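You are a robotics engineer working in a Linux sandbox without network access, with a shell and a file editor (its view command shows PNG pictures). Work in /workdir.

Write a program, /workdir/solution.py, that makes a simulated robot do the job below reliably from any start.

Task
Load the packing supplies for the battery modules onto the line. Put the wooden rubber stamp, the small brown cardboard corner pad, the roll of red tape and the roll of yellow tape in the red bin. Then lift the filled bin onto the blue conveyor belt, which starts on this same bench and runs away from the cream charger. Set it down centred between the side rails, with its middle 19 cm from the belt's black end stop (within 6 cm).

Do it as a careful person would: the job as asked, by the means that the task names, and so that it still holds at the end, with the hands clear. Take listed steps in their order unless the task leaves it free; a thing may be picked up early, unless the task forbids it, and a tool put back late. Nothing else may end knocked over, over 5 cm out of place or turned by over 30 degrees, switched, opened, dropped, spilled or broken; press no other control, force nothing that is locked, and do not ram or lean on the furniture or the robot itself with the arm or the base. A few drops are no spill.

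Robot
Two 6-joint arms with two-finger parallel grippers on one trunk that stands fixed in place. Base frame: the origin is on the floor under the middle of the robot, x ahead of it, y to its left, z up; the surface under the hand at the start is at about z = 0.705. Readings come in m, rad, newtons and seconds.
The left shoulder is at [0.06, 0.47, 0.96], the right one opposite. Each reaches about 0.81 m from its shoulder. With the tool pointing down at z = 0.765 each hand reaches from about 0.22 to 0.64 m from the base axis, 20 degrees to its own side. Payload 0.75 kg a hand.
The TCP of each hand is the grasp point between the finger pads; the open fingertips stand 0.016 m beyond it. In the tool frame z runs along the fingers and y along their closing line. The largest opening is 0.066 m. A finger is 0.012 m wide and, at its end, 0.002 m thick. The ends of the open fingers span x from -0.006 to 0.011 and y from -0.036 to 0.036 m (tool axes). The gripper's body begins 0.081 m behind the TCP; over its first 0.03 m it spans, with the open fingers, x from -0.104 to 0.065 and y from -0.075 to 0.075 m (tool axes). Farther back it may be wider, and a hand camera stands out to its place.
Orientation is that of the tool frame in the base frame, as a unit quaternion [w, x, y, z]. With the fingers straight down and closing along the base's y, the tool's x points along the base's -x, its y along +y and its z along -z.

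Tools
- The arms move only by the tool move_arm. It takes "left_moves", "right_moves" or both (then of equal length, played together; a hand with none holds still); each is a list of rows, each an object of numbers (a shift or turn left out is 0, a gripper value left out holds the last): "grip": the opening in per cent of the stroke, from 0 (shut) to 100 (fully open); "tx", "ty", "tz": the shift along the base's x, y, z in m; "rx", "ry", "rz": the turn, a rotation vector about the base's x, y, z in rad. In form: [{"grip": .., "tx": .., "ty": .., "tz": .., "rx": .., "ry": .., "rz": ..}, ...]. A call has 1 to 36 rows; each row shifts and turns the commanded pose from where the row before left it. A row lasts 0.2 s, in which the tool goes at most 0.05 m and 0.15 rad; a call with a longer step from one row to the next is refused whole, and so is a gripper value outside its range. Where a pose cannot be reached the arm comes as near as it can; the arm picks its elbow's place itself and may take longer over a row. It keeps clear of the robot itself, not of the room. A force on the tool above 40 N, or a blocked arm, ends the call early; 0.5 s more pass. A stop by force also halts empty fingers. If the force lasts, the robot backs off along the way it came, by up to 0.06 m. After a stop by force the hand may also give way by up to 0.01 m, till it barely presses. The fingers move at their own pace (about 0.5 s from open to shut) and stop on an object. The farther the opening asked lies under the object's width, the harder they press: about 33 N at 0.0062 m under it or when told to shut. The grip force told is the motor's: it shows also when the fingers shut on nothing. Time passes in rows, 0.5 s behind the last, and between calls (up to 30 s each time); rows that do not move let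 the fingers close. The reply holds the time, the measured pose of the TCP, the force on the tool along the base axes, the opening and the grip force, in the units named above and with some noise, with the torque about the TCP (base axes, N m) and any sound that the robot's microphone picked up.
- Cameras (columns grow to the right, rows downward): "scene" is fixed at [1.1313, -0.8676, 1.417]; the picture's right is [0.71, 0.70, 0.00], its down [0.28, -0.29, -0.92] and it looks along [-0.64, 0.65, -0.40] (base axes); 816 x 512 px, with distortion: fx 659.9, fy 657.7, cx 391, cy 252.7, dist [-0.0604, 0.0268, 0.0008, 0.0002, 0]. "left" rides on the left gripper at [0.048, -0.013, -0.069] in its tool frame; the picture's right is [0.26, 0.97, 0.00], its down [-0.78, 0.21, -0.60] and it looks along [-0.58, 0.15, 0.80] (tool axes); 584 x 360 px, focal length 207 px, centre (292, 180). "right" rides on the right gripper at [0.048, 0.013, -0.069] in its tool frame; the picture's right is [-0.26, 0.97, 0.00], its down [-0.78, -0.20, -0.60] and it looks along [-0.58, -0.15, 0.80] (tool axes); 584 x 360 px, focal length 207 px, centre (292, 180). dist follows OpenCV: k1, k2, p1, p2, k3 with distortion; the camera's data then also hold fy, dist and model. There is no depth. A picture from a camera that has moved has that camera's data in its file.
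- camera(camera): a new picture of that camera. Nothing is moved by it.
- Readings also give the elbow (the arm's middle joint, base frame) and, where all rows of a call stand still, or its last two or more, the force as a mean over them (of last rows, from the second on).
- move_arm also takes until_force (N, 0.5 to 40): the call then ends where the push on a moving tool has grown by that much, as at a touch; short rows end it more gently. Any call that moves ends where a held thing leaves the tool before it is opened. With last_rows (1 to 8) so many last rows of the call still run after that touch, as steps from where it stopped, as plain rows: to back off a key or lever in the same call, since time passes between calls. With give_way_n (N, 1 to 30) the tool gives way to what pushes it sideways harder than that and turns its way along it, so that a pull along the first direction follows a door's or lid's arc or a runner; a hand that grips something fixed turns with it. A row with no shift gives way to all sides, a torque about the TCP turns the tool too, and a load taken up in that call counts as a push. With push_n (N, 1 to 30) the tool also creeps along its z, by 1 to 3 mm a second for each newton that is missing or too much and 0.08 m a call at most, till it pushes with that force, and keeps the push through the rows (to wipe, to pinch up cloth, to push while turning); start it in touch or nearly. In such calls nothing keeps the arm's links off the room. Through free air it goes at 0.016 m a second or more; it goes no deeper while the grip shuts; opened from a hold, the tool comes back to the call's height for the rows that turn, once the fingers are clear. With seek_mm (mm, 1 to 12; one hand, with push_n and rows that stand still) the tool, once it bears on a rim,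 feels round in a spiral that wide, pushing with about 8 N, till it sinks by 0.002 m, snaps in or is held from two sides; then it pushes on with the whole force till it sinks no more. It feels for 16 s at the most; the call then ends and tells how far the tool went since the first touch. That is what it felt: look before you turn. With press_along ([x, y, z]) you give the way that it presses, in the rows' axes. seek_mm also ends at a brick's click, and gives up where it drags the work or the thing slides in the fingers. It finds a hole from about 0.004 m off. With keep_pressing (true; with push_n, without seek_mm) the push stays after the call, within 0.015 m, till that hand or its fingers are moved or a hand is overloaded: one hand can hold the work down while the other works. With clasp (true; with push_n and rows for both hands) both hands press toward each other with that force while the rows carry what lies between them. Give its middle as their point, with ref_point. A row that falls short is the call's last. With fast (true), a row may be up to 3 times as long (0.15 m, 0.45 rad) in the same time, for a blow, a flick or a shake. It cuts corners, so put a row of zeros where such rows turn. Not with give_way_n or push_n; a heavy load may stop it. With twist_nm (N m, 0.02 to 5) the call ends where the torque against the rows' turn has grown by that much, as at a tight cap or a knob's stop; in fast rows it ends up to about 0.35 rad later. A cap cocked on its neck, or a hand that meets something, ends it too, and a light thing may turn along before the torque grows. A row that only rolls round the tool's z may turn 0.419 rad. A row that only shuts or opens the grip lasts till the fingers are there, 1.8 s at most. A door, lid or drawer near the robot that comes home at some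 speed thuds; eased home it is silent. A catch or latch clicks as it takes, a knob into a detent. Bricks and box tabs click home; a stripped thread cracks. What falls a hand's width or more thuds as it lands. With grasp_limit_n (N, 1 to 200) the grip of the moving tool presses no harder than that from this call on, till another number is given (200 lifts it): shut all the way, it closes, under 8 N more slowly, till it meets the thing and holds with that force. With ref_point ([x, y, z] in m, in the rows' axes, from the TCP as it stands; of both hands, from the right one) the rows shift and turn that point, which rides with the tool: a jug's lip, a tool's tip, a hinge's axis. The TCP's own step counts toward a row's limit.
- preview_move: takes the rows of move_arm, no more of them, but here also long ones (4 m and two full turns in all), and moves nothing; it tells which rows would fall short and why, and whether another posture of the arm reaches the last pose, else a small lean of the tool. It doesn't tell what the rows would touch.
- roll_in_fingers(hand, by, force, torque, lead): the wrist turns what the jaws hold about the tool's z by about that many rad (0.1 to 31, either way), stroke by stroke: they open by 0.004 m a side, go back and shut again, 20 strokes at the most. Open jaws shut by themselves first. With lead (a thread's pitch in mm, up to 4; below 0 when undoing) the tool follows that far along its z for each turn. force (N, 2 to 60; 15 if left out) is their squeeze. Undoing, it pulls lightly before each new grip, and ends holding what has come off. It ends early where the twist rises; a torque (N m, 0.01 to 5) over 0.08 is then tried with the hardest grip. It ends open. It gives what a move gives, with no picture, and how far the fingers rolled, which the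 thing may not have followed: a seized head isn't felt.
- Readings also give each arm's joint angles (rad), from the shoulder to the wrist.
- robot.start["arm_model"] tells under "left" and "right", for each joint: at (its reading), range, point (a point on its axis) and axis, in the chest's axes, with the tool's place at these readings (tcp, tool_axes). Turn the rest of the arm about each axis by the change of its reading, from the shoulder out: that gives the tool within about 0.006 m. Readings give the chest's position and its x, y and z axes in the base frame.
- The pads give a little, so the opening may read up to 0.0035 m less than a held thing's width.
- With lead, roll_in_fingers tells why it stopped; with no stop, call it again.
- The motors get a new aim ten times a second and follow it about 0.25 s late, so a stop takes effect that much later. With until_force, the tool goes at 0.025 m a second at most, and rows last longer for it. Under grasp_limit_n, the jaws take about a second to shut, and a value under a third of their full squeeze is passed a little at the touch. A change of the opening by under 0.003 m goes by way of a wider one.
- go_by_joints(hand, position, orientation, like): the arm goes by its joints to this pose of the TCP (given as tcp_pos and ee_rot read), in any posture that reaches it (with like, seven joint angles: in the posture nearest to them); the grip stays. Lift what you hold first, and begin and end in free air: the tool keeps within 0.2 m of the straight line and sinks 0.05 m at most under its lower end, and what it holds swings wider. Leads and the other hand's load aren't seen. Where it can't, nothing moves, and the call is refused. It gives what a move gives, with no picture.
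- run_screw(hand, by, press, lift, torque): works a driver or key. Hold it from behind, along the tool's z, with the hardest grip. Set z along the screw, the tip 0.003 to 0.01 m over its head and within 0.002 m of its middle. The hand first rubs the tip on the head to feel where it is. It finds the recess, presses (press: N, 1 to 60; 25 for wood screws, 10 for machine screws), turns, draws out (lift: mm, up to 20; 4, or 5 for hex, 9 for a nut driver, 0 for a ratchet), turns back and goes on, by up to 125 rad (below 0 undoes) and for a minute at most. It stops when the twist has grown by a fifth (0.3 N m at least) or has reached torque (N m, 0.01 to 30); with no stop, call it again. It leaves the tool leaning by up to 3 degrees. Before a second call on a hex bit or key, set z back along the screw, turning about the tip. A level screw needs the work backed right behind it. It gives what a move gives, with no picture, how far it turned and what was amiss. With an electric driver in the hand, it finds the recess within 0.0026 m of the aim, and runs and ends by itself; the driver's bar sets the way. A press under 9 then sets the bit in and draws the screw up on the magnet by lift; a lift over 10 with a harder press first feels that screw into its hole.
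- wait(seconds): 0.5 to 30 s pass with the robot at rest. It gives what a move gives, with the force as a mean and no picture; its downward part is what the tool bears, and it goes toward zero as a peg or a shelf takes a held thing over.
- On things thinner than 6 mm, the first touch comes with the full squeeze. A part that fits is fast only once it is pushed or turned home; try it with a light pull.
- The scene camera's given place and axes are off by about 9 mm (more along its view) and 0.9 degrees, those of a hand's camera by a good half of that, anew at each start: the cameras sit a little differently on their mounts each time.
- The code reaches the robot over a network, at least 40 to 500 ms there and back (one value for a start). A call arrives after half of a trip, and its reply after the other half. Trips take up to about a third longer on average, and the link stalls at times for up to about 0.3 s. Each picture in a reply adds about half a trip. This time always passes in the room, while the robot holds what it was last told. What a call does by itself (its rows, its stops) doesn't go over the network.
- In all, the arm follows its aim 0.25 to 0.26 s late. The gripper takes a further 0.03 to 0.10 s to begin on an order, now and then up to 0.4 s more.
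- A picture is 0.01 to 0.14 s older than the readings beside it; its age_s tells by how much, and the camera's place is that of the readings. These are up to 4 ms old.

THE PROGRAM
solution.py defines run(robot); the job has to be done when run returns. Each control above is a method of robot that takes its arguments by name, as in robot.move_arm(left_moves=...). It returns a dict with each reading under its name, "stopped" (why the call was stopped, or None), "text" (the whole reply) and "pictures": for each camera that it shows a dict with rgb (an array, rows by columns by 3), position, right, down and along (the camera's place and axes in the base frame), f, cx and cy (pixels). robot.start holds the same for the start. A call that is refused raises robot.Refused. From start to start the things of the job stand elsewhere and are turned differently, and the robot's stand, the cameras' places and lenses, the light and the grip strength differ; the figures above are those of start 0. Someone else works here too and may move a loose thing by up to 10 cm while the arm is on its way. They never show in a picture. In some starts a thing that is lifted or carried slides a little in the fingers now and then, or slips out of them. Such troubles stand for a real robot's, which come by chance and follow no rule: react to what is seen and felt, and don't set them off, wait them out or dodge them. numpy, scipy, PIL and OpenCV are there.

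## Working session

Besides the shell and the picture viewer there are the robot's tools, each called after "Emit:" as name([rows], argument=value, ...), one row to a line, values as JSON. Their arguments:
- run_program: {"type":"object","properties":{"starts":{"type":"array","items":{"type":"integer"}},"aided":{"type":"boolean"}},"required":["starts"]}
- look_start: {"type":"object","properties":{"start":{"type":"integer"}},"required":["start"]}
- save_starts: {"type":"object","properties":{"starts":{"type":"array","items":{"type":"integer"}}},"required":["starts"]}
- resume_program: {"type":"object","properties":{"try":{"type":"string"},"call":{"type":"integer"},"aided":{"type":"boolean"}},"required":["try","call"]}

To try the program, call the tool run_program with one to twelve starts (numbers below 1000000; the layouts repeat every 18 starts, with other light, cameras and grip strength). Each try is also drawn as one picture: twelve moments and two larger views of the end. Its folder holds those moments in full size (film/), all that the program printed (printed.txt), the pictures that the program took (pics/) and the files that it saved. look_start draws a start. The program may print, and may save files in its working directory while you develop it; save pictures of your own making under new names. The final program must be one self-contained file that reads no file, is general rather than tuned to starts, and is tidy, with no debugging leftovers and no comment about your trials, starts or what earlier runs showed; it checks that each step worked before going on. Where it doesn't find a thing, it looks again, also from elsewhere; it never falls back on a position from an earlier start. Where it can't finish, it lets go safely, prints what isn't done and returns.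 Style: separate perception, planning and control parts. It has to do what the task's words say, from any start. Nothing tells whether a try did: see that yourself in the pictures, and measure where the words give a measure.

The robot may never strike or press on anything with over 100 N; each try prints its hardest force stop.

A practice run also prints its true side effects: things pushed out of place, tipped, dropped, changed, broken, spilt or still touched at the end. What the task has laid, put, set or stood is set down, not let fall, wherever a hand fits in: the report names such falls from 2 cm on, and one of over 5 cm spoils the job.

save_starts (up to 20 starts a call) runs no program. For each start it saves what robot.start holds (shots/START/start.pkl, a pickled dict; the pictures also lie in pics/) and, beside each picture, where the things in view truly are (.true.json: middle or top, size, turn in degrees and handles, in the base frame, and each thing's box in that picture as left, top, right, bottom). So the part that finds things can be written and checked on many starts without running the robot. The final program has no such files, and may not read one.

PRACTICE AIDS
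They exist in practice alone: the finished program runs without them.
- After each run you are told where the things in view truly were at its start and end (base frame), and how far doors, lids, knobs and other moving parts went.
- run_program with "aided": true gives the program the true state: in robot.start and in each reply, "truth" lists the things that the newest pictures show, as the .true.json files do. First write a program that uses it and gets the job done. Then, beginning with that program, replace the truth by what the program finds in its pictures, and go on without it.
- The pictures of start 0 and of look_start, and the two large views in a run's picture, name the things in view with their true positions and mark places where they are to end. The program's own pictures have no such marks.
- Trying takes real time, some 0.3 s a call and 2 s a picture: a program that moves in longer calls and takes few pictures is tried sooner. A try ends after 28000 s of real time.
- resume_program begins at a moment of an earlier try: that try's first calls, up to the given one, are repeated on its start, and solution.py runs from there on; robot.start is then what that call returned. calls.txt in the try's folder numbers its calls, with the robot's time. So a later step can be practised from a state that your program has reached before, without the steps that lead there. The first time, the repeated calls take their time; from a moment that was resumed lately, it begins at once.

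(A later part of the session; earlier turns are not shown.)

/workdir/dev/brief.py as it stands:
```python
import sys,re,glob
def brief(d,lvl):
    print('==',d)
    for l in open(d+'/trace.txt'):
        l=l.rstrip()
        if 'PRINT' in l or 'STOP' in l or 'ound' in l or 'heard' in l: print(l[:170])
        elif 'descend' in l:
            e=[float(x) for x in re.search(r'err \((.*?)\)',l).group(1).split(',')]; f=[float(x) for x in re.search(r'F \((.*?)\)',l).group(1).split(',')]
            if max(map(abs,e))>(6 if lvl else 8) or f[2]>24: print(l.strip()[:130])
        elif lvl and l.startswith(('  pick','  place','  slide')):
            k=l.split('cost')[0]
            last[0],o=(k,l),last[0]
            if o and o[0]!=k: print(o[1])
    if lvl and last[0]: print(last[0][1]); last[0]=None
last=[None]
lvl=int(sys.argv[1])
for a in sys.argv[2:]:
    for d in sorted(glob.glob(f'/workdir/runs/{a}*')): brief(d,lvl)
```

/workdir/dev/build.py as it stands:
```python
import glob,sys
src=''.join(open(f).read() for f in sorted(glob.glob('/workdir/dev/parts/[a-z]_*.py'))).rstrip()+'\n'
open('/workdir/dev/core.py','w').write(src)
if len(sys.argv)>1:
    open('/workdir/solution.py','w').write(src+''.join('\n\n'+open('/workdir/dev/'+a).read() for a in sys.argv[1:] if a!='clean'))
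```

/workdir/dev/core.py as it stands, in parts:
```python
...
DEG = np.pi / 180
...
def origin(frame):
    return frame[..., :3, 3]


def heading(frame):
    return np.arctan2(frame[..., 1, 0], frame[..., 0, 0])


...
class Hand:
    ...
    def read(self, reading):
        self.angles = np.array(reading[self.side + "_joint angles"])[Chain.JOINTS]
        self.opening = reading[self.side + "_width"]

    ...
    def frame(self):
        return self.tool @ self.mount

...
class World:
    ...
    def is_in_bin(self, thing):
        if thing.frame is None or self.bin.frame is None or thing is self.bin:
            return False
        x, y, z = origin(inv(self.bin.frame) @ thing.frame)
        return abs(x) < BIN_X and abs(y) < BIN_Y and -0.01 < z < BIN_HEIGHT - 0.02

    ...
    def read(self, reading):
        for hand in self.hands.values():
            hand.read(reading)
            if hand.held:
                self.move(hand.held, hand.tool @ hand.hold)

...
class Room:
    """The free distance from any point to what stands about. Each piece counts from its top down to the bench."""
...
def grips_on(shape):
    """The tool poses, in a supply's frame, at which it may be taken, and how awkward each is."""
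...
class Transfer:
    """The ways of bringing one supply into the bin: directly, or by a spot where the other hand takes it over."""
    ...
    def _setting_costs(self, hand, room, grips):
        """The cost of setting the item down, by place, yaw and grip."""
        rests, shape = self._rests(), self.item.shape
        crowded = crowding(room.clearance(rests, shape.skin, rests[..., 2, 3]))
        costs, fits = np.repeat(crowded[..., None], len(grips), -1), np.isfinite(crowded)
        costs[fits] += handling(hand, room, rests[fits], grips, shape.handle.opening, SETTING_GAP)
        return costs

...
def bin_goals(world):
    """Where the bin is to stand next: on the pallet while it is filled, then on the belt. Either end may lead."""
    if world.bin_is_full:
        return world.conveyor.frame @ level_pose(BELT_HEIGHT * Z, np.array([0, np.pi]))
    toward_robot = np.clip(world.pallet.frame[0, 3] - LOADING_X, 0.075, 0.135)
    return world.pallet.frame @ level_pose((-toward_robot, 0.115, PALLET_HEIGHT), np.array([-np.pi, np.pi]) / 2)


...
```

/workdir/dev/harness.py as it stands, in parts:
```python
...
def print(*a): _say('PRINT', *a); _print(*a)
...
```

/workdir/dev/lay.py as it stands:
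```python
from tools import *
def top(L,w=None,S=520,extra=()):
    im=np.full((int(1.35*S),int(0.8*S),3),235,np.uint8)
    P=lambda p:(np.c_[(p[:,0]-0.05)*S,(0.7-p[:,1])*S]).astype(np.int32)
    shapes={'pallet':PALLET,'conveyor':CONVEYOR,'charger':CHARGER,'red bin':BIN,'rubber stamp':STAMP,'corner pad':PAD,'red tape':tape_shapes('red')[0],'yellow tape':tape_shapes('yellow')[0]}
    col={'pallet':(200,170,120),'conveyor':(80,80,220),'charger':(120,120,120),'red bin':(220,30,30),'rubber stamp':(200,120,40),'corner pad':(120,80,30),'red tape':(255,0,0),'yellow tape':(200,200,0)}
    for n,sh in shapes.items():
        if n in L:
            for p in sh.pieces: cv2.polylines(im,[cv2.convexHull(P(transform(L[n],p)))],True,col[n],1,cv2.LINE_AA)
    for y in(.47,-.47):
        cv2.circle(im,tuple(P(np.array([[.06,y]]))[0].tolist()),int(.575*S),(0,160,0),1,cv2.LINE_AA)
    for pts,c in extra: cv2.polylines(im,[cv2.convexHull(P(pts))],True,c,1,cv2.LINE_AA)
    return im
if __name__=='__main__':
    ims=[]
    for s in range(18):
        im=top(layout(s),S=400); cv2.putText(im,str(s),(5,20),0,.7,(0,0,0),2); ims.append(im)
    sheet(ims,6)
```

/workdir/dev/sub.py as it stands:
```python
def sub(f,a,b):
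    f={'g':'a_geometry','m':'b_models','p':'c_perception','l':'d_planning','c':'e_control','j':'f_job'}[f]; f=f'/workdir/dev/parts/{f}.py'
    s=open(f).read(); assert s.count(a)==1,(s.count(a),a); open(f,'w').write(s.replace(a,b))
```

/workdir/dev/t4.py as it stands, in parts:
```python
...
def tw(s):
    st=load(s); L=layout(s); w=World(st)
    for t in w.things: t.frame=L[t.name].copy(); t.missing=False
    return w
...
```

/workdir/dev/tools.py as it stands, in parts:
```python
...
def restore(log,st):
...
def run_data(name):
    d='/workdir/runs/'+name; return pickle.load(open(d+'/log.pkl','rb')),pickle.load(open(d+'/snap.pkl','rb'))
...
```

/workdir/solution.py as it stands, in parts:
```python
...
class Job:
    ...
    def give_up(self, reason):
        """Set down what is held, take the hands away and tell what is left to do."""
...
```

```bash
cd /workdir/dev; export OMP_NUM_THREADS=1; cat > t35.py <<'E'
from t4 import *
def amap(w,it):
    tr=Transfer(w,it); room=Room(w,it); n=len(tr.slots); aw=grips_on(it.shape)[1]
    c=np.min([(tr._setting_costs(h,room,tr.grips)[:n]+aw).min((1,2)) for h in w.hands.values()],axis=0)
    off=origin(tr.slots[:,0])@w.bin.frame[:3,:3].T; fl=origin(tr.slots[:,0])[:,2]<0.008
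    xs=np.unique(off[fl,0].round(3)); ys=np.unique(off[fl,1].round(3))[::-1]
    print(it.name,'x from %.3f to %.3f'%(xs[0],xs[-1]))
    for y in ys:
        r=[c[fl][(abs(off[fl,0]-x)<.002)&(abs(off[fl,1]-y)<.002)][0] for x in xs]
        if np.isfinite(r).any(): print('%6.3f '%y+''.join('%3.0f'%v if np.isfinite(v) else '  .' for v in r))
for s,k in ((15,1),(10,1)):
    w=tw(s); w.bin.frame=bin_goals(w)[k]; print('== layout',s,origin(w.bin.frame),heading(w.bin.frame)/DEG)
    for it in w.supplies[:3]: amap(w,it)
E
python t35.py
```

```text
== layout 15 [0.531 0.155 0.771] 89.99999999999999
rubber stamp x from -0.120 to 0.120
 0.060   .  . 10  9  9  7  6  6  7  8  9  9  9  9  9  9  9 10 10 10  .
 0.048   .  .  .  .  .  2  0  0  0  0  1  2  3  .  .  .  .  .  .  .  .
 0.036   .  .  .  .  .  2  0  0  0  0  0  1  2  4  6  .  .  .  .  .  .
 0.024   .  . 12  6  7  1  0  0  0  0  0  0  1  2  3  5  6  6  7  .  .
 0.012   . 11  1  0  0  0  0  0  0  0  0  0  1  1  1  2  3  3  4  6  .
 0.000   . 11  0  0  0  0  0  0  0  0  0  0  0  0  1  1  2  3  4  6  .
-0.012   . 11  1  1  1  0  0  0  0  0  0  0  0  0  1  1  2  3  3  9 15
-0.024   .  .  .  4  2  1  0  0  0  0  0  0  0  1  1  1  1  2  6  .  .
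-0.036   .  .  .  .  6  2  0  0  0  0  0  1  1  1  2  2  2  2  6  .  .
-0.048   .  .  .  .  .  2  0  0  1  1  1  1  2  3  4  5  6  .  .  .  .
-0.060   . 15 12  7  7  6  5  5  5  6  7  8  9 10  .  .  .  .  .  .  .
corner pad x from -0.120 to 0.120
 0.060  12 17 16  . 12 10 10  9  9  9  9 10 10 10 11 13  .  . 17 18  .
 0.048  13  .  .  . 11  8  9  7  8  8  8  9  9 10 11 12  .  .  .  .  .
 0.036  14  .  .  . 11 11 11 11 11 10 10 10 11 11 11 11 11 12 16 16 14
 0.024  14  .  .  .  8  4  2  2  1  1  2  2  2  3  4  5  6 15 15 16  .
 0.012  14 15 14  .  5  2  1  0  0  0  1  1  1  1  2  3  5 10 12 15 14
 0.000  13 13 12  .  5  2  1  0  0  0  1  1  1  1  2  2  3  7  9 13 12
-0.012  14 15 14  .  5  2  1  0  0  0  0  0  1  1  1  1  2  6 11 14 14
-0.024  14  .  .  .  6  3  2  1  1  1  1  2  2  3  3  4  5  6 11 15 15
-0.036  14  .  .  . 11 10  9  9  9  9  9  9  9  9  9 10 10 11 12 14 18
-0.048  14  . 14 13 11 10  9  7  6  6  6  6  7  7  7  8  8  9 12 13 16
-0.060  12 13 13 12 11 11 10  9  9  9 10 10 10 10 10 11 11 11 12 15 15
red tape x from -0.120 to 0.120
 0.060   .  .  . 16 16 12 11 10 10 10 10 11 12 13 14 15 19  .  .  .  .
 0.048   .  .  . 11  9  8  8  8  8  8  8  8  8  9  9 10 11 12 13 14 14
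 0.036   .  .  .  5  2  1  1  1  1  1  1  1  1  1  2  2  3  4  7 13  .
 0.024   . 17  .  5  1  0  0  0  0  0  0  0  0  1  1  1  2  4  7 13 13
 0.012   . 15  .  5  2  1  1  1  1  1  0  1  1  1  1  1  2  3  6 12 13
 0.000   . 15  .  4  2  1  1  1  2  1  0  0  0  1  1  1  1  1  4 11 12
-0.012   . 13  .  4  1  0  0  0  1  0  0  0  0  0  0  1  1  2  5 11 12
-0.024   . 13  .  4  1  0  0  0  0  0  0  0  0  0  1  1  1  1  4 10 12
-0.036   .  .  .  4  2  1  1  1  1  0  0  1  1  1  2  2  2  2  4 10 11
-0.048   .  .  .  7  8  7  7  7  7  6  6  7  7  7  8  9 10 11 11 12 14
-0.060   .  .  . 13 10 10 10 10 10 10 10 10 10 10 11 11 11 13 14 15  .
== layout 10 [0.446 0.155 0.771] 89.99999999999999
rubber stamp x from -0.120 to 0.120
 0.060   .  . 11  9  9  7  6  6  6  6  6  6  6  6  6  7  7  9  9 11 12
 0.048   .  .  .  .  .  2  0  0  0  0  0  0  0  0  0  0  0  1  9  . 11
 0.036   .  .  .  .  .  2  0  0  0  0  0  0  0  0  0  0  0  1  6  . 11
 0.024   .  .  9  4  4  2  0  0  0  0  0  0  0  0  0  0  0  1  3 11  9
 0.012   . 12  2  0  0  0  0  0  0  0  0  0  0  0  0  0  0  0  1  2  9
 0.000   . 12  1  0  0  0  0  0  0  0  0  0  0  0  0  0  0  0  0  1  9
-0.012   . 12  1  1  1  0  0  0  0  0  0  0  0  0  0  0  0  0  1  1  9
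-0.024   .  .  .  4  3  1  0  0  0  0  0  0  0  0  0  0  0  1  4  .  9
-0.036   .  .  .  .  5  2  0  0  0  0  0  0  0  0  0  0  0  1  5  .  9
-0.048   .  .  .  .  .  2  0  0  0  0  0  0  0  0  0  1  1  2  8  . 10
-0.060   .  . 12  7  7  5  5  5  5  5  5  5  5  5  5  5  6  6  .  . 14
corner pad x from -0.120 to 0.120
 0.060   .  .  .  . 12 10 10  9  9 10 10 10  9  9  9  9  9 10 14 13 11
 0.048  13  .  .  . 11  8  8  8  8  7  7  7  7  7  7  8  9 10 15 13 11
 0.036   .  .  .  . 11 11 11 11 11 10 10 10 10 10 10 10 10 10 11 11 12
 0.024   .  .  .  .  7  4  2  1  1  1  1  1  1  1  1  1  2  5  9 12  9
 0.012   .  .  .  .  4  2  1  0  0  0  0  0  0  0  0  0  1  3 10 11  9
 0.000   .  .  .  .  4  1  1  0  0  0  0  0  0  0  0  0  1  3  8 11  9
-0.012   .  .  .  .  5  2  1  0  0  0  0  0  0  0  0  0  1  3 10 12  9
-0.024   .  .  .  .  6  3  1  1  1  1  1  1  1  1  1  1  1  5  9 11 10
-0.036   .  .  .  . 11 10  9  9  9  9  9  9  9  9  9  9  9 10 12 12 10
-0.048   . 16  . 13 11 10  9  7  6  6  6  6  6  6  6  6  7  8 12 13 10
-0.060   . 15  . 12 11 11 10  9  9  9  9  9  9  9  9  9 10 11 12 13 11
red tape x from -0.120 to 0.120
 0.060   .  .  . 16 14 12 11  9  9  9  9  9  9 10 10 10 10 13 16 16 13
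 0.048   .  .  . 10  9  8  8  8  8  8  8  8  8  8  8  8  8  8  8  9 12
 0.036   .  .  .  5  1  1  1  1  1  1  1  1  1  1  1  1  1  1  2  9 11
 0.024   .  .  .  5  1  0  0  0  0  0  0  0  0  0  0  0  0  0  1  9 10
 0.012   .  .  .  4  1  0  0  0  0  0  0  0  0  0  0  0  0  0  2  8  8
 0.000   .  .  .  4  1  1  1  1  1  1  0  0  0  0  0  0  0  0  2  8  9
-0.012   .  .  .  3  1  0  0  0  0  0  0  0  0  0  0  0  0  0  2  8 10
-0.024   .  .  .  3  1  0  0  0  0  0  0  0  0  0  0  0  0  0  1  8 10
-0.036   .  .  .  4  1  1  1  1  1  0  0  0  0  0  0  0  0  0  2  9 10
-0.048   .  .  .  7  7  7  7  7  7  6  6  6  6  6  6  6  6  6  7 10 13
-0.060   .  .  . 13 10  9  9 10 10  9  9 10 10 10 10 10 10 10 10 10 13
```

```bash
cd /workdir/dev; export OMP_NUM_THREADS=1; python brief.py 1 020_start105 020_start58 | cut -c1-120; cat > t36.py <<'E'
exec(open('t35.py').read().split('for s,k in')[0])
for name,k in (('020_start105',2),('020_start58',3)):
    log,snap=run_data(name)
    for i in sorted(snap):
        w=restore(log,snap[i])
        if all(w.is_in_bin(t) for t in w.supplies[:k]) and not any(h.held for h in w.hands.values()): break
    print(name,i,origin(w.bin.frame),[((origin(t.frame)-origin(w.bin.frame)).round(3),round(heading(t.frame)/DEG)) for t in w.supplies[:k]])
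    amap(w,w.supplies[k])
E
python t36.py
```

```text
== /workdir/runs/020_start105
  pick rubber stamp right cost 9.1 gap 40 (4,0,61)
  place rubber stamp right cost 8.5 gap 40 (0.498,-0.048,0.770)
  pick rubber stamp left cost 5.5 gap 11 (-0,-4,63)
  place rubber stamp left cost 3.0 gap 13 (0.478,0.111,0.774)
  pick corner pad left cost inf gap -52 (-35,-2,26)
  slide corner pad right cost 24.7 [-0.2  0.   0. ]
  pick corner pad right cost 15.3 gap 10 (-14,-2,26)
  slide corner pad right cost 16.9 [-0.04  0.01  0.  ]
  pick corner pad right cost 14.8 gap 11 (-14,-2,26)
  place corner pad right cost 12.5 gap 13 (0.499,-0.029,0.770)
  pick corner pad left cost 11.6 gap 4 (25,-1,26)
  slide corner pad right cost 9.1 [-0.02  0.    0.  ]
  pick corner pad left cost 5.6 gap 13 (12,-2,26)
  slide corner pad right cost 8.3 [-0.02  0.    0.  ]
  pick corner pad left cost 5.2 gap 13 (12,-2,26)
  place corner pad left cost 2.1 gap 7 (0.598,0.131,0.774)
  pick red tape right cost 17.6 gap 12 (12,21,22)
  place red tape right cost 16.8 gap 13 (0.499,-0.049,0.770)
  pick red tape left cost 13.4 gap 14 (-11,24,23)
  place red tape left cost 10.9 gap 13 (0.602,0.131,0.791)
  pick yellow tape right cost 15.8 gap 16 (-14,20,21)
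  place yellow tape right cost 14.8 gap 13 (0.499,-0.048,0.770)
  pick yellow tape left cost 11.6 gap 16 (-26,2,23)
[217] descend left (0.577,0.119,0.829,-62.7,8.38,-29.5) err (2.0,-0.8,6.4) (-0.5,-0.5,0.3) F (-18,11,8)
  place yellow tape left cost 8.9 gap 12 (0.601,0.129,0.809)
== /workdir/runs/020_start58
  pick rubber stamp left cost 1.7 gap 17 (-3,1,59)
  place rubber stamp left cost 1.6 gap 10 (0.351,0.132,0.774)
  pick corner pad right cost 10.2 gap 3 (-14,2,26)
  slide corner pad right cost 10.6 [-0.1  -0.01  0.  ]
  pick corner pad right cost 10.1 gap 3 (-14,2,26)
  place corner pad right cost 4.3 gap 13 (0.349,-0.032,0.770)
  pick corner pad left cost 1.6 gap 13 (-1,0,23)
  slide corner pad right cost 5.0 [-0.02  0.    0.  ]
  pick corner pad left cost 1.2 gap 13 (-1,0,23)
  place corner pad left cost 1.3 gap 10 (0.485,0.168,0.774)
  pick red tape right cost 4.9 gap 15 (25,-3,21)
  place red tape right cost 4.8 gap 13 (0.350,-0.033,0.770)
  pick red tape left cost 1.8 gap 13 (-16,-18,21)
  place red tape left cost 1.8 gap 12 (0.387,0.191,0.775)
  pick yellow tape right cost 8.9 gap 16 (15,-20,21)
  place yellow tape right cost 9.0 gap 13 (0.350,-0.034,0.770)
  pick yellow tape left cost 6.9 gap 16 (24,5,21)
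  place yellow tape left cost 9.1 gap 11 (0.392,0.187,0.795)
020_start105 141 [0.545 0.145 0.771] [(array([-0.06 , -0.036,  0.004]), -29), (array([ 0.053, -0.013,  0.003]), -60)]
red tape x from -0.121 to 0.121Traceback (most recent call last):
  File "/workdir/dev/t36.py", line 8, in <module>
    amap(w,w.supplies[k])
    ~~~~^^^^^^^^^^^^^^^^^
  File "<string>", line 9, in amap
IndexError: index 0 is out of bounds for axis 0 with size 0
```

```bash
cd /workdir/dev; export OMP_NUM_THREADS=1; python - <<'E'
from sub import sub
sub('j','''    except Unfinished as reason:
        job.give_up(reason)''','''    except (Unfinished, np.linalg.LinAlgError) as reason:
        job.give_up(reason)''')
sub('j','''print(f"Not finished, as {reason}: {', '.join(undone)}.")''','''print(f"Not finished ({reason}): {', '.join(undone)}.")''')
E
python build.py clean; cd ..; awk 'length($0)>120' solution.py; wc -l solution.py; python -m pyflakes solution.py 2>&1 | head; python -c "import solution; print(solution.run)"; grep -n -i "open(\|pickle\|truth\|debug\|todo\|trial\b.*#\|start [0-9]" solution.py | head; grep -n "^\s*#" solution.py | grep -v "=====\|# ----" | cut -c1-150; rm -rf __pycache__
```

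```text
1878 solution.py
python3.13: No module named pyflakes
<function run at 0x7f5ea54fb060>
19:# Geometry
136:# Models of the things and of the robot
140:# Limits of x and y within which things are sought. The belt runs off to the robot's left, away from the charger.
180:        # Each row of creases and marks holds a point, the tangent there and two more directions.
219:# The conveyor's origin lies under the place where the middle of the bin is to stand.
220:# Seen along the belt, the inner face of the low rail looks blue too, so the rail's top is the edge there.
239:# The bench ends this far along x from the charger's middle.
248:# The bin is low at its front, where it has a label. Its other walls are wider at the top, and its back has a ledge.
413:# Perception
424:# Cues run from 0 to 1. They are drawn from log(red / green), log(green / blue) and log(green / white).
1089:# Planning
1095:# The fingers may graze a fixture to get at a thing, but the hand must not bear on the bin as it sets a thing down.
1100:# How far ahead of the robot the bin is best filled: both hands reach into it there.
1102:# Where each supply goes best in the bin, along the base's x and y from its middle.
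1468:# Control
1567:# The job
1570:# Tool settings from which each hand's camera overlooks its side of the bench.
1575:# Tool settings at which an idle hand is out of the way.
```

Emit:
run_program(starts=[61,62,63,64,66,67,68,70,71,72,73,74], aided=false)

```text
start 61: the program ran to its end; ended at 560 s after 231 calls; force stops 0; side effects: none; picture: runs/021_start61/film.png
truly, at the start (base frame, m): rubber stamp middle [0.33, -0.128, 0.81], turned 15.0 degrees; reject bin top [0.413, 0.076, 0.775], turned -118.0 degrees; insulating tape middle [0.431, -0.13, 0.78], turned 90.0 degrees; insulating tape middle [0.308, -0.343, 0.714], turned 40.0 degrees; cardboard corner pad middle [0.423, -0.218, 0.714], turned -169.0 degrees; reject bin middle [0.413, 0.076, 0.831], turned -118.0 degrees; conveyor loading spot top [0.515, 0.47, 0.76], turned 90.0 degrees; small wooden pallet middle [0.491, 0.04, 0.738], turned 90.0 degrees
truly, at the end (base frame, m): rubber stamp middle [0.559, 0.377, 0.803], turned 61.0 degrees; reject bin top [0.521, 0.462, 0.764], turned 0.0 degrees; insulating tape middle [0.546, 0.447, 0.773], turned 128.0 degrees; insulating tape middle [0.495, 0.39, 0.773], turned -112.0 degrees; cardboard corner pad middle [0.535, 0.52, 0.773], turned 30.0 degrees; reject bin middle [0.521, 0.462, 0.82], turned 0.0 degrees; conveyor loading spot top [0.515, 0.47, 0.76], turned 90.0 degrees; sprung contact pin middle [0.465, -0.37, 0.754], slid to -0.0 (shut 0.0, open 0.003)
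truly, parts that move: charger switch turns from -45 (shut) to 45 (open) degrees: -45 at the start, -45 to -45 on the way, -45 at the end; sprung contact pin slides from 0 (shut) to 3 (open) mm: -0 at the start, -0 to -0 on the way, -0 at the end
Setback: the red bin has moved.

start 62: the program ran to its end; ended at 593 s after 263 calls; force stops 0; side effects: none; picture: runs/021_start62/film.png
truly, at the start (base frame, m): rubber stamp middle [0.358, -0.081, 0.81], turned -140.0 degrees; reject bin top [0.467, 0.116, 0.775], turned -96.0 degrees; insulating tape middle [0.466, -0.08, 0.78], turned 90.0 degrees; insulating tape middle [0.311, -0.249, 0.714], turned 150.0 degrees; cardboard corner pad middle [0.601, -0.162, 0.714], turned -14.0 degrees; reject bin middle [0.467, 0.116, 0.831], turned -96.0 degrees; conveyor loading spot top [0.565, 0.52, 0.76], turned 90.0 degrees; small wooden pallet middle [0.526, 0.09, 0.738], turned 90.0 degrees
truly, at the end (base frame, m): rubber stamp middle [0.605, 0.429, 0.803], turned -104.0 degrees; insulating tape middle [0.595, 0.502, 0.773], turned -168.0 degrees; insulating tape middle [0.538, 0.438, 0.773], turned 130.0 degrees; cardboard corner pad middle [0.571, 0.58, 0.773], turned -77.0 degrees; reject bin middle [0.566, 0.512, 0.82], turned -1.0 degrees
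truly, parts that move: charger switch turns from -45 (shut) to 45 (open) degrees: -45 at the start, -45 to -45 on the way, -45 at the end; sprung contact pin slides from 0 (shut) to 3 (open) mm: -0 at the start, -0 to -0 on the way, -0 at the end

start 63: the program ran to its end; ended at 661 s after 247 calls; force stops 0; side effects: none; picture: runs/021_start63/film.png
truly, at the start (base frame, m): rubber stamp middle [0.34, -0.115, 0.81], turned 90.0 degrees; reject bin top [0.4, 0.08, 0.775], turned -180.0 degrees; insulating tape middle [0.43, -0.13, 0.78], turned 90.0 degrees; insulating tape middle [0.34, -0.22, 0.714], turned 90.0 degrees; cardboard corner pad middle [0.45, -0.23, 0.714], turned -180.0 degrees; reject bin middle [0.4, 0.08, 0.831], turned -180.0 degrees; conveyor loading spot top [0.565, 0.47, 0.76], turned 90.0 degrees; small wooden pallet middle [0.49, 0.04, 0.738], turned 90.0 degrees
truly, at the end (base frame, m): rubber stamp middle [0.6, 0.381, 0.803], turned 119.0 degrees; insulating tape middle [0.576, 0.447, 0.773], turned 123.0 degrees; insulating tape middle [0.534, 0.383, 0.773], turned -17.0 degrees; cardboard corner pad middle [0.574, 0.529, 0.773], turned 31.0 degrees; reject bin middle [0.566, 0.468, 0.82], turned 1.0 degrees; sprung contact pin middle [0.515, -0.37, 0.754], slid to -0.0 (shut 0.0, open 0.003)
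truly, parts that move: charger switch turns from -45 (shut) to 45 (open) degrees: -45 at the start, -45 to -45 on the way, -45 at the end; sprung contact pin slides from 0 (shut) to 3 (open) mm: -0 at the start, -0 to -0 on the way, -0 at the end

start 64: the program ran to its end; ended at 585 s after 244 calls; force stops 0; side effects: none; picture: runs/021_start64/film.png
truly, at the start (base frame, m): rubber stamp middle [0.371, -0.123, 0.81], turned -119.0 degrees; reject bin top [0.438, 0.067, 0.775], turned 108.0 degrees; insulating tape middle [0.461, -0.13, 0.78], turned 90.0 degrees; insulating tape middle [0.347, -0.263, 0.714], turned -27.0 degrees; cardboard corner pad middle [0.542, -0.228, 0.714], turned 17.0 degrees; reject bin middle [0.438, 0.067, 0.831], turned 108.0 degrees; conveyor loading spot top [0.565, 0.47, 0.76], turned 90.0 degrees; small wooden pallet middle [0.521, 0.04, 0.738], turned 90.0 degrees
truly, at the end (base frame, m): rubber stamp middle [0.604, 0.403, 0.803], turned -90.0 degrees; reject bin top [0.565, 0.466, 0.764], turned 180.0 degrees; insulating tape middle [0.548, 0.411, 0.792], turned -18.0 degrees; insulating tape middle [0.546, 0.409, 0.773], turned -130.0 degrees; cardboard corner pad middle [0.577, 0.528, 0.773], turned -150.0 degrees; reject bin middle [0.565, 0.466, 0.82], turned 180.0 degrees; conveyor loading spot top [0.565, 0.47, 0.76], turned 90.0 degrees; sprung contact pin middle [0.515, -0.37, 0.754], slid to -0.0 (shut 0.0, open 0.003)
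truly, parts that move: charger switch turns from -45 (shut) to 45 (open) degrees: -45 at the start, -45 to -45 on the way, -45 at the end; sprung contact pin slides from 0 (shut) to 3 (open) mm: -0 at the start, -0 to -0 on the way, -0 at the end

start 66: the program ran to its end; ended at 635 s after 235 calls; force stops 0; side effects: none; picture: runs/021_start66/film.png
truly, at the start (base frame, m): rubber stamp middle [0.388, -0.113, 0.81], turned 31.0 degrees; reject bin top [0.493, 0.121, 0.775], turned -73.0 degrees; insulating tape middle [0.471, -0.13, 0.78], turned 90.0 degrees; insulating tape middle [0.286, -0.237, 0.714], turned -47.0 degrees; cardboard corner pad middle [0.555, -0.229, 0.714], turned -16.0 degrees; reject bin middle [0.493, 0.121, 0.831], turned -73.0 degrees; conveyor loading spot top [0.515, 0.47, 0.76], turned 90.0 degrees; small wooden pallet middle [0.531, 0.04, 0.738], turned 90.0 degrees
truly, at the end (base frame, m): rubber stamp middle [0.558, 0.383, 0.803], turned 61.0 degrees; reject bin top [0.52, 0.466, 0.764], turned 0.0 degrees; insulating tape middle [0.553, 0.467, 0.773], turned 121.0 degrees; insulating tape middle [0.483, 0.395, 0.773], turned -173.0 degrees; cardboard corner pad middle [0.52, 0.526, 0.773], turned -136.0 degrees; reject bin middle [0.52, 0.466, 0.82], turned 0.0 degrees; conveyor loading spot top [0.515, 0.47, 0.76], turned 90.0 degrees
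truly, parts that move: charger switch turns from -45 (shut) to 45 (open) degrees: -45 at the start, -45 to -45 on the way, -45 at the end; sprung contact pin slides from 0 (shut) to 3 (open) mm: -0 at the start, -0 to -0 on the way, -0 at the end

start 67: the program ran to its end; ended at 499 s after 215 calls; force stops 0; side effects: none; picture: runs/021_start67/film.png
truly, at the start (base frame, m): rubber stamp middle [0.404, -0.083, 0.81], turned 81.0 degrees; reject bin top [0.519, 0.152, 0.775], turned -54.0 degrees; insulating tape middle [0.516, -0.08, 0.78], turned 90.0 degrees; insulating tape middle [0.402, -0.22, 0.714], turned 94.0 degrees; cardboard corner pad middle [0.559, -0.171, 0.714], turned 98.0 degrees; reject bin middle [0.519, 0.152, 0.831], turned -54.0 degrees
truly, at the end (base frame, m): rubber stamp middle [0.648, 0.433, 0.803], turned 104.0 degrees; reject bin top [0.613, 0.517, 0.764], turned 0.0 degrees; insulating tape middle [0.644, 0.513, 0.773], turned 136.0 degrees; cardboard corner pad middle [0.612, 0.567, 0.773], turned -150.0 degrees; reject bin middle [0.613, 0.517, 0.82], turned 0.0 degrees
truly, parts that move: charger switch turns from -45 (shut) to 45 (open) degrees: -45 at the start, -45 to -45 on the way, -45 at the end; sprung contact pin slides from 0 (shut) to 3 (open) mm: -0 at the start, -0 to -0 on the way, -0 at the end

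start 68: the program ran to its end; ended at 582 s after 240 calls; force stops 0; side effects: none; picture: runs/021_start68/film.png
truly, at the start (base frame, m): rubber stamp middle [0.307, -0.13, 0.81], turned -169.0 degrees; reject bin top [0.399, 0.042, 0.775], turned -85.0 degrees; insulating tape middle [0.389, -0.13, 0.78], turned 90.0 degrees; insulating tape middle [0.268, -0.339, 0.714], turned -50.0 degrees; cardboard corner pad middle [0.417, -0.233, 0.714], turned -161.0 degrees; reject bin middle [0.399, 0.042, 0.831], turned -85.0 degrees; conveyor loading spot top [0.465, 0.47, 0.76], turned 90.0 degrees; small wooden pallet middle [0.449, 0.04, 0.738], turned 90.0 degrees; charger switch middle [0.525, -0.34, 0.769], turned to -45.0 degrees (shut -45.0, open 45.0)
truly, at the end (base frame, m): rubber stamp middle [0.505, 0.38, 0.803], turned -119.0 degrees; reject bin top [0.47, 0.468, 0.764], turned -1.0 degrees; insulating tape middle [0.497, 0.455, 0.773], turned 107.0 degrees; insulating tape middle [0.441, 0.398, 0.773], turned -147.0 degrees; cardboard corner pad middle [0.465, 0.532, 0.773], turned 112.0 degrees; reject bin middle [0.47, 0.468, 0.82], turned -1.0 degrees; conveyor loading spot top [0.465, 0.47, 0.76], turned 90.0 degrees; charger switch middle [0.525, -0.34, 0.769], turned to -45.0 degrees (shut -45.0, open 45.0)
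truly, parts that move: charger switch turns from -45 (shut) to 45 (open) degrees: -45 at the start, -45 to -45 on the way, -45 at the end; sprung contact pin slides from 0 (shut) to 3 (open) mm: -0 at the start, -0 to -0 on the way, -0 at the end

start 70: the program ran to its end; ended at 626 s after 247 calls; force stops 0; side effects: none; picture: runs/021_start70/film.png
truly, at the start (base frame, m): rubber stamp middle [0.41, -0.136, 0.81], turned 26.0 degrees; reject bin top [0.473, 0.11, 0.775], turned -156.0 degrees; insulating tape middle [0.499, -0.13, 0.78], turned 90.0 degrees; insulating tape middle [0.437, -0.315, 0.714], turned 72.0 degrees; cardboard corner pad middle [0.428, -0.218, 0.714], turned -173.0 degrees; reject bin middle [0.473, 0.11, 0.831], turned -156.0 degrees; conveyor loading spot top [0.665, 0.47, 0.76], turned 90.0 degrees
truly, at the end (base frame, m): rubber stamp middle [0.706, 0.379, 0.803], turned 76.0 degrees; insulating tape middle [0.708, 0.461, 0.773], turned 167.0 degrees; cardboard corner pad middle [0.682, 0.521, 0.773], turned 29.0 degrees; reject bin middle [0.67, 0.463, 0.82], turned 0.0 degrees
truly, parts that move: charger switch turns from -45 (shut) to 45 (open) degrees: -45 at the start, -45 to -45 on the way, -45 at the end

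start 71: the program ran to its end; ended at 650 s after 297 calls; force stops 1, the hardest at 40 N; side effects: none; picture: runs/021_start71/film.png
truly, at the start (base frame, m): rubber stamp middle [0.416, -0.127, 0.81], turned 16.0 degrees; reject bin top [0.482, 0.098, 0.775], turned 170.0 degrees; insulating tape middle [0.499, -0.13, 0.78], turned 90.0 degrees; insulating tape middle [0.325, -0.215, 0.714], turned 0.0 degrees; cardboard corner pad middle [0.608, -0.229, 0.714], turned 31.0 degrees; reject bin middle [0.482, 0.098, 0.831], turned 170.0 degrees; conveyor loading spot top [0.565, 0.47, 0.76], turned 90.0 degrees
truly, at the end (base frame, m): rubber stamp middle [0.572, 0.376, 0.803], turned 14.0 degrees; reject bin top [0.567, 0.473, 0.764], turned -180.0 degrees; insulating tape middle [0.597, 0.437, 0.773], turned 159.0 degrees; cardboard corner pad middle [0.577, 0.532, 0.773], turned -153.0 degrees; reject bin middle [0.567, 0.473, 0.82], turned -180.0 degrees; sprung contact pin middle [0.515, -0.37, 0.754], slid to -0.0 (shut 0.0, open 0.003)
truly, parts that move: charger switch turns from -45 (shut) to 45 (open) degrees: -45 at the start, -45 to -45 on the way, -45 at the end; kitchen scale tare button slides from 0 (shut) to 2 (open) mm: -0 at the start, -0 to -0 on the way, -0 at the end; sprung contact pin slides from 0 (shut) to 3 (open) mm: -0 at the start, -0 to -0 on the way, -0 at the end
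Setback: the right arm was stopped in row 3 (right hand): the held thing left the tool; the commanded pose is now the measured one.

start 72: the program ran to its end; ended at 667 s after 256 calls; force stops 0; side effects: none; picture: runs/021_start72/film.png
truly, at the start (base frame, m): rubber stamp middle [0.332, -0.115, 0.81], turned 90.0 degrees; reject bin top [0.427, 0.098, 0.775], turned -131.0 degrees; insulating tape middle [0.422, -0.13, 0.78], turned 90.0 degrees; insulating tape middle [0.305, -0.353, 0.714], turned 38.0 degrees; cardboard corner pad middle [0.461, -0.211, 0.714], turned -171.0 degrees; reject bin middle [0.427, 0.098, 0.831], turned -131.0 degrees; conveyor loading spot top [0.465, 0.47, 0.76], turned 90.0 degrees; small wooden pallet middle [0.482, 0.04, 0.738], turned 90.0 degrees
truly, at the end (base frame, m): rubber stamp middle [0.493, 0.376, 0.803], turned 103.0 degrees; reject bin top [0.47, 0.461, 0.764], turned 0.0 degrees; insulating tape middle [0.503, 0.451, 0.773], turned 150.0 degrees; insulating tape middle [0.438, 0.39, 0.773], turned -45.0 degrees; cardboard corner pad middle [0.471, 0.52, 0.773], turned 30.0 degrees; reject bin middle [0.47, 0.461, 0.82], turned 0.0 degrees; conveyor loading spot top [0.465, 0.47, 0.76], turned 90.0 degrees; sprung contact pin middle [0.415, -0.507, 0.754], slid to -0.0 (shut 0.0, open 0.003); sprung contact pin middle [0.415, -0.53, 0.754], slid to -0.0 (shut 0.0, open 0.003); charger switch middle [0.525, -0.34, 0.769], turned to -45.0 degrees (shut -45.0, open 45.0); rag middle [0.68, 0.39, 0.708], its own corners [[0.743, 0.327, 0.706], [0.744, 0.332, 0.708], [0.74, 0.332, 0.709], [0.737, 0.328, 0.711]], 27% lying open
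truly, parts that move: charger switch turns from -45 (shut) to 45 (open) degrees: -45 at the start, -45 to -45 on the way, -45 at the end; sprung contact pin slides from 0 (shut) to 3 (open) mm: -0 at the start, -0 to -0 on the way, -0 at the end

start 73: the program ran to its end; ended at 531 s after 252 calls; force stops 0; side effects: none; picture: runs/021_start73/film.png
truly, at the start (base frame, m): rubber stamp middle [0.406, -0.112, 0.81], turned -56.0 degrees; reject bin top [0.496, 0.073, 0.775], turned -70.0 degrees; insulating tape middle [0.513, -0.13, 0.78], turned 90.0 degrees; insulating tape middle [0.347, -0.226, 0.714], turned 28.0 degrees; cardboard corner pad middle [0.619, -0.226, 0.714], turned 21.0 degrees; reject bin middle [0.496, 0.073, 0.831], turned -70.0 degrees; conveyor loading spot top [0.565, 0.47, 0.76], turned 90.0 degrees
truly, at the end (base frame, m): rubber stamp middle [0.603, 0.391, 0.803], turned 1.0 degrees; insulating tape middle [0.589, 0.456, 0.773], turned 165.0 degrees; insulating tape middle [0.533, 0.406, 0.773], turned -164.0 degrees; cardboard corner pad middle [0.579, 0.526, 0.773], turned -150.0 degrees; reject bin middle [0.569, 0.466, 0.82], turned 0.0 degrees
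truly, parts that move: charger switch turns from -45 (shut) to 45 (open) degrees: -45 at the start, -45 to -45 on the way, -45 at the end; kitchen scale tare button slides from 0 (shut) to 2 (open) mm: -0 at the start, -0 to -0 on the way, -0 at the end; sprung contact pin slides from 0 (shut) to 3 (open) mm: -0 at the start, -0 to -0 on the way, -0 at the end

start 74: the program ran to its end; ended at 575 s after 241 calls; force stops 0; side effects: none; picture: runs/021_start74/film.png
truly, at the start (base frame, m): rubber stamp middle [0.351, -0.116, 0.81], turned 168.0 degrees; reject bin top [0.439, 0.115, 0.775], turned 99.0 degrees; insulating tape middle [0.461, -0.13, 0.78], turned 90.0 degrees; insulating tape middle [0.302, -0.244, 0.714], turned -1.0 degrees; cardboard corner pad middle [0.409, -0.319, 0.714], turned 98.0 degrees; reject bin middle [0.439, 0.115, 0.831], turned 99.0 degrees; conveyor loading spot top [0.565, 0.47, 0.76], turned 90.0 degrees; small wooden pallet middle [0.521, 0.04, 0.738], turned 90.0 degrees
truly, at the end (base frame, m): rubber stamp middle [0.601, 0.4, 0.803], turned -177.0 degrees; reject bin top [0.565, 0.458, 0.764], turned -178.0 degrees; insulating tape middle [0.6, 0.462, 0.773], turned 138.0 degrees; insulating tape middle [0.536, 0.402, 0.773], turned -121.0 degrees; cardboard corner pad middle [0.574, 0.522, 0.773], turned 32.0 degrees; reject bin middle [0.565, 0.458, 0.82], turned -178.0 degrees; conveyor loading spot top [0.565, 0.47, 0.76], turned 90.0 degrees; sprung contact pin middle [0.515, -0.37, 0.754], slid to -0.0 (shut 0.0, open 0.003)
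truly, parts that move: charger switch turns from -45 (shut) to 45 (open) degrees: -45 at the start, -45 to -45 on the way, -45 at the end; sprung contact pin slides from 0 (shut) to 3 (open) mm: -0 at the start, -0 to -0 on the way, -0 at the end
```

```bash
cd /workdir/dev; cat ends.py; ls ../runs/021_start71 ../runs/021_start71/pics | head -30; ls ../runs/021_start71/pics | wc -l; grep -n -i "stop" ../runs/021_start71/calls.txt | head
```

```text
"""sheet of the last hand pictures over the set-down bin"""
import sys,glob,cv2,numpy as np
from tools import sheet
ims=[]
for a in sys.argv[1:]:
  for d in sorted(glob.glob(f'/workdir/runs/{a}*')):
    L=sorted(glob.glob(d+'/pics/*_left.png')); im=cv2.imread(L[-2])[...,::-1].copy()
    cv2.putText(im,d.split('_')[-1],(8,350),0,0.8,(0,255,0),2); ims.append(im)
sheet(ims,3)
../runs/021_start71:
calls.txt
film
film.png
pics
printed.txt
solution.py

../runs/021_start71/pics:
000_left.json
000_left.png
000_right.json
000_right.png
000_scene.json
000_scene.png
002_left.json
002_left.png
005_left.json
005_left.png
008_left.json
008_left.png
010_right.json
010_right.png
013_right.json
013_right.png
015_right.json
015_right.png
018_right.json
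018_right.png
020_scene.json
170
```

View /workdir/runs/021_start71/film.png

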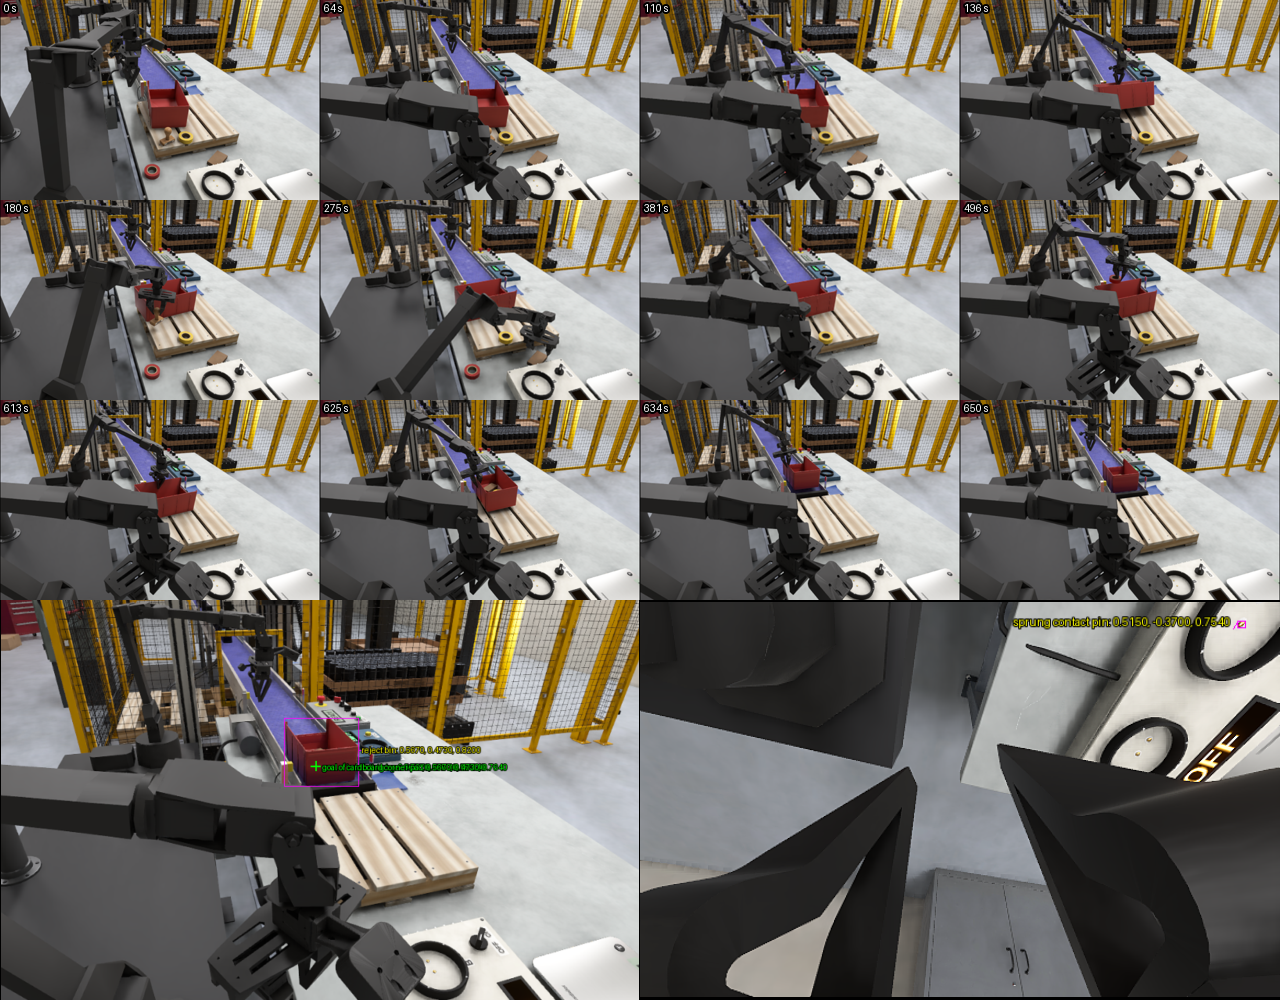

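```bash
cd /workdir/dev; export OMP_NUM_THREADS=1; python ends.py 021; ls ../runs/021_start71/pics/*.png | xargs -n1 basename | tr '\n' ' '; echo; awk '{printf "%s:%s:%s ", $1,$2,substr($4,1,1)}' ../runs/021_start71/calls.txt | cut -c1-4200
```

```text
000_left.png 000_right.png 000_scene.png 002_left.png 005_left.png 008_left.png 010_right.png 013_right.png 015_right.png 018_right.png 020_scene.png 021_scene.png 025_right.png 028_right.png 034_left.png 038_left.png 041_left.png 045_left.png 048_left.png 059_scene.png 062_scene.png 064_scene.png 066_scene.png 067_left.png 069_scene.png 080_scene.png 081_left.png 086_right.png 090_right.png 098_scene.png 099_right.png 105_right.png 110_left.png 114_left.png 126_scene.png 127_left.png 133_left.png 139_right.png 143_right.png 155_scene.png 158_right.png 162_right.png 164_right.png 171_scene.png 172_right.png 177_right.png 183_left.png 186_left.png 193_scene.png 194_left.png 199_left.png 204_right.png 206_right.png 212_scene.png 213_right.png 220_right.png 226_left.png 229_left.png 242_scene.png 243_left.png 249_left.png 254_right.png 256_right.png 262_scene.png 263_right.png 269_right.png 273_left.png 276_left.png 282_scene.png 283_left.png 289_left.png 292_left.png 294_left.png 305_scene.png 307_scene.png 309_scene.png 311_scene.png 313_scene.png 315_scene.png 316_left.png 318_scene.png 323_scene.png 324_left.png 326_left.png 327_scene.png 
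1:2.5:m 2:2.6:c 3:7.2:m 4:7.3:c 5:12.4:m 6:12.6:c 7:15.4:m 8:15.5:c 9:20.9:m 10:21.0:c 11:24.1:m 12:24.2:c 13:29.4:m 14:29.5:c 15:33.8:m 16:33.9:c 17:64.1:c 18:68.8:m 19:69.7:m 20:69.8:c 21:73.4:m 22:74.2:m 23:74.4:c 24:80.5:m 25:86.1:m 26:86.9:m 27:87.0:c 28:90.6:m 29:91.4:m 30:91.5:c 31:95.3:m 32:96.2:m 33:96.3:c 34:103.7:m 35:104.7:m 36:104.9:c 37:110.0:m 38:110.1:c 39:112.1:m 40:112.9:m 41:113.8:m 42:114.6:m 43:115.4:m 44:117.5:m 45:118.3:m 46:119.5:m 47:120.8:m 48:120.9:c 49:123.7:m 50:126.6:m 51:126.7:c 52:130.2:m 53:130.3:c 54:133.6:m 55:133.8:c 56:134.3:c 57:136.3:m 58:136.4:c 59:138.8:m 60:139.7:m 61:140.5:m 62:141.4:m 63:142.2:m 64:143.0:m 65:144.3:m 66:145.5:m 67:148.1:m 68:148.3:c 69:149.7:c 70:157.7:m 71:164.2:m 72:165.3:m 73:165.4:c 74:168.1:m 75:168.9:m 76:169.1:c 77:170.6:m 78:171.8:m 79:172.7:m 80:173.7:m 81:174.9:m 82:179.6:m 83:179.7:c 84:181.0:c 85:183.1:m 86:184.4:m 87:185.2:m 88:186.2:m 89:188.7:m 90:188.8:c 91:198.9:m 92:206.2:m 93:207.2:m 94:207.3:c 95:209.9:m 96:210.7:m 97:210.8:c 98:212.5:m 99:213.3:m 100:214.1:m 101:215.0:m 102:215.9:m 103:216.9:m 104:218.2:m 105:219.7:m 106:221.2:m 107:230.2:m 108:230.3:c 109:231.8:c 110:236.4:m 111:237.7:m 112:238.5:m 113:239.5:m 114:242.0:m 115:242.1:c 116:260.4:m 117:262.3:m 118:270.3:m 119:271.1:m 120:271.2:c 121:273.7:m 122:274.6:m 123:274.7:c 124:276.0:m 125:276.9:m 126:277.7:m 127:278.5:m 128:279.4:m 129:280.3:m 130:281.5:m 131:283.1:m 132:285.3:m 133:286.5:m 134:289.0:m 135:289.1:c 136:293.4:m 137:294.3:m 138:294.4:c 139:309.0:m 140:310.3:m 141:310.5:c 142:312.9:m 143:313.0:c 144:314.4:m 145:315.6:m 146:317.5:m 147:318.8:m 148:333.9:m 149:334.0:c 150:335.5:c 151:337.5:m 152:338.8:m 153:339.8:m 154:342.2:m 155:342.4:c 156:361.6:m 157:364.4:m 158:372.2:m 159:373.3:m 160:373.4:c 161:375.9:m 162:376.7:m 163:376.8:c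 164:378.4:m 165:379.6:m 166:381.2:m 167:382.6:m 168:396.0:m 169:396.2:c 170:397.3:c 171:401.6:m 172:402.8:m 173:404.2:m 174:406.9:m 175:407.0:c 176:415.5:m 177:423.1:m 178:424.1:m 179:424.2:c 180:426.8:m 181:426.9:c 182:428.1:m 183:429.3:m 184:430.4:m 185:431.6:m 186:440.6:m 187:440.7:c 188:442.0:c 189:444.0:m 190:444.8:m 191:446.1:m 192:446.9:m 193:447.9:m 194:450.4:m 195:450.5:c 196:460.9:m 197:463.9:m 198:471.3:m 199:472.4:m 200:472.5:c 201:474.8:m 202:475.6:m 203:475.7:c 204:477.3:m 205:478.1:m 206:478.9:m 207:479.8:m 208:480.6:m 209:481.4:m 210:482.9:m 211:483.7:m 212:484.7:m 213:486.0:m 214:495.9:m 215:496.0:c 216:497.3:c 217:501.8:m 218:503.0:m 219:503.8:m 220:504.9:m 221:507.3:m 222:507.4:c 223:515.3:m 224:522.3:m 225:523.1:m 226:523.2:c 227:525.7:m 228:525.8:c 229:527.1:m 230:528.3:m 231:529.3:m 232:530.6:m 233:535.0:m 234:535.1:c 235:536.4:c 236:538.4:m 237:539.6:m 238:540.6:m 239:541.6:m 240:544.0:m 241:544.2:c 242:552.9:m 243:560.9:m 244:561.8:m 245:561.9:c 246:563.7:m 247:563.8:c 248:565.1:m 249:566.3:m 250:567.4:m 251:568.6:m 252:574.7:m 253:574.9:c 254:576.0:c 255:580.2:m 256:581.1:m 257:582.3:m 258:583.4:m 259:586.1:m 260:586.2:c 261:595.9:m 262:597.0:m 263:597.1:c 264:601.9:m 265:602.1:c 266:604.2:m 267:605.1:m 268:606.0:m 269:606.8:m 270:607.6:m 271:609.9:m 272:610.7:m 273:611.9:m 274:613.2:m 275:613.3:c 276:617.4:m 277:617.6:c 278:621.0:m 279:621.1:c 280:624.6:m 281:624.7:c 282:628.0:m 283:628.1:c 284:631.5:m 285:631.6:c 286:632.1:c 287:633.5:m 288:633.6:c 289:635.1:m 290:636.3:m 291:637.5:m 292:640.0:m 293:640.1:c 294:641.3:c 295:648.4:m 296:648.5:c 297:649.8:c 
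```

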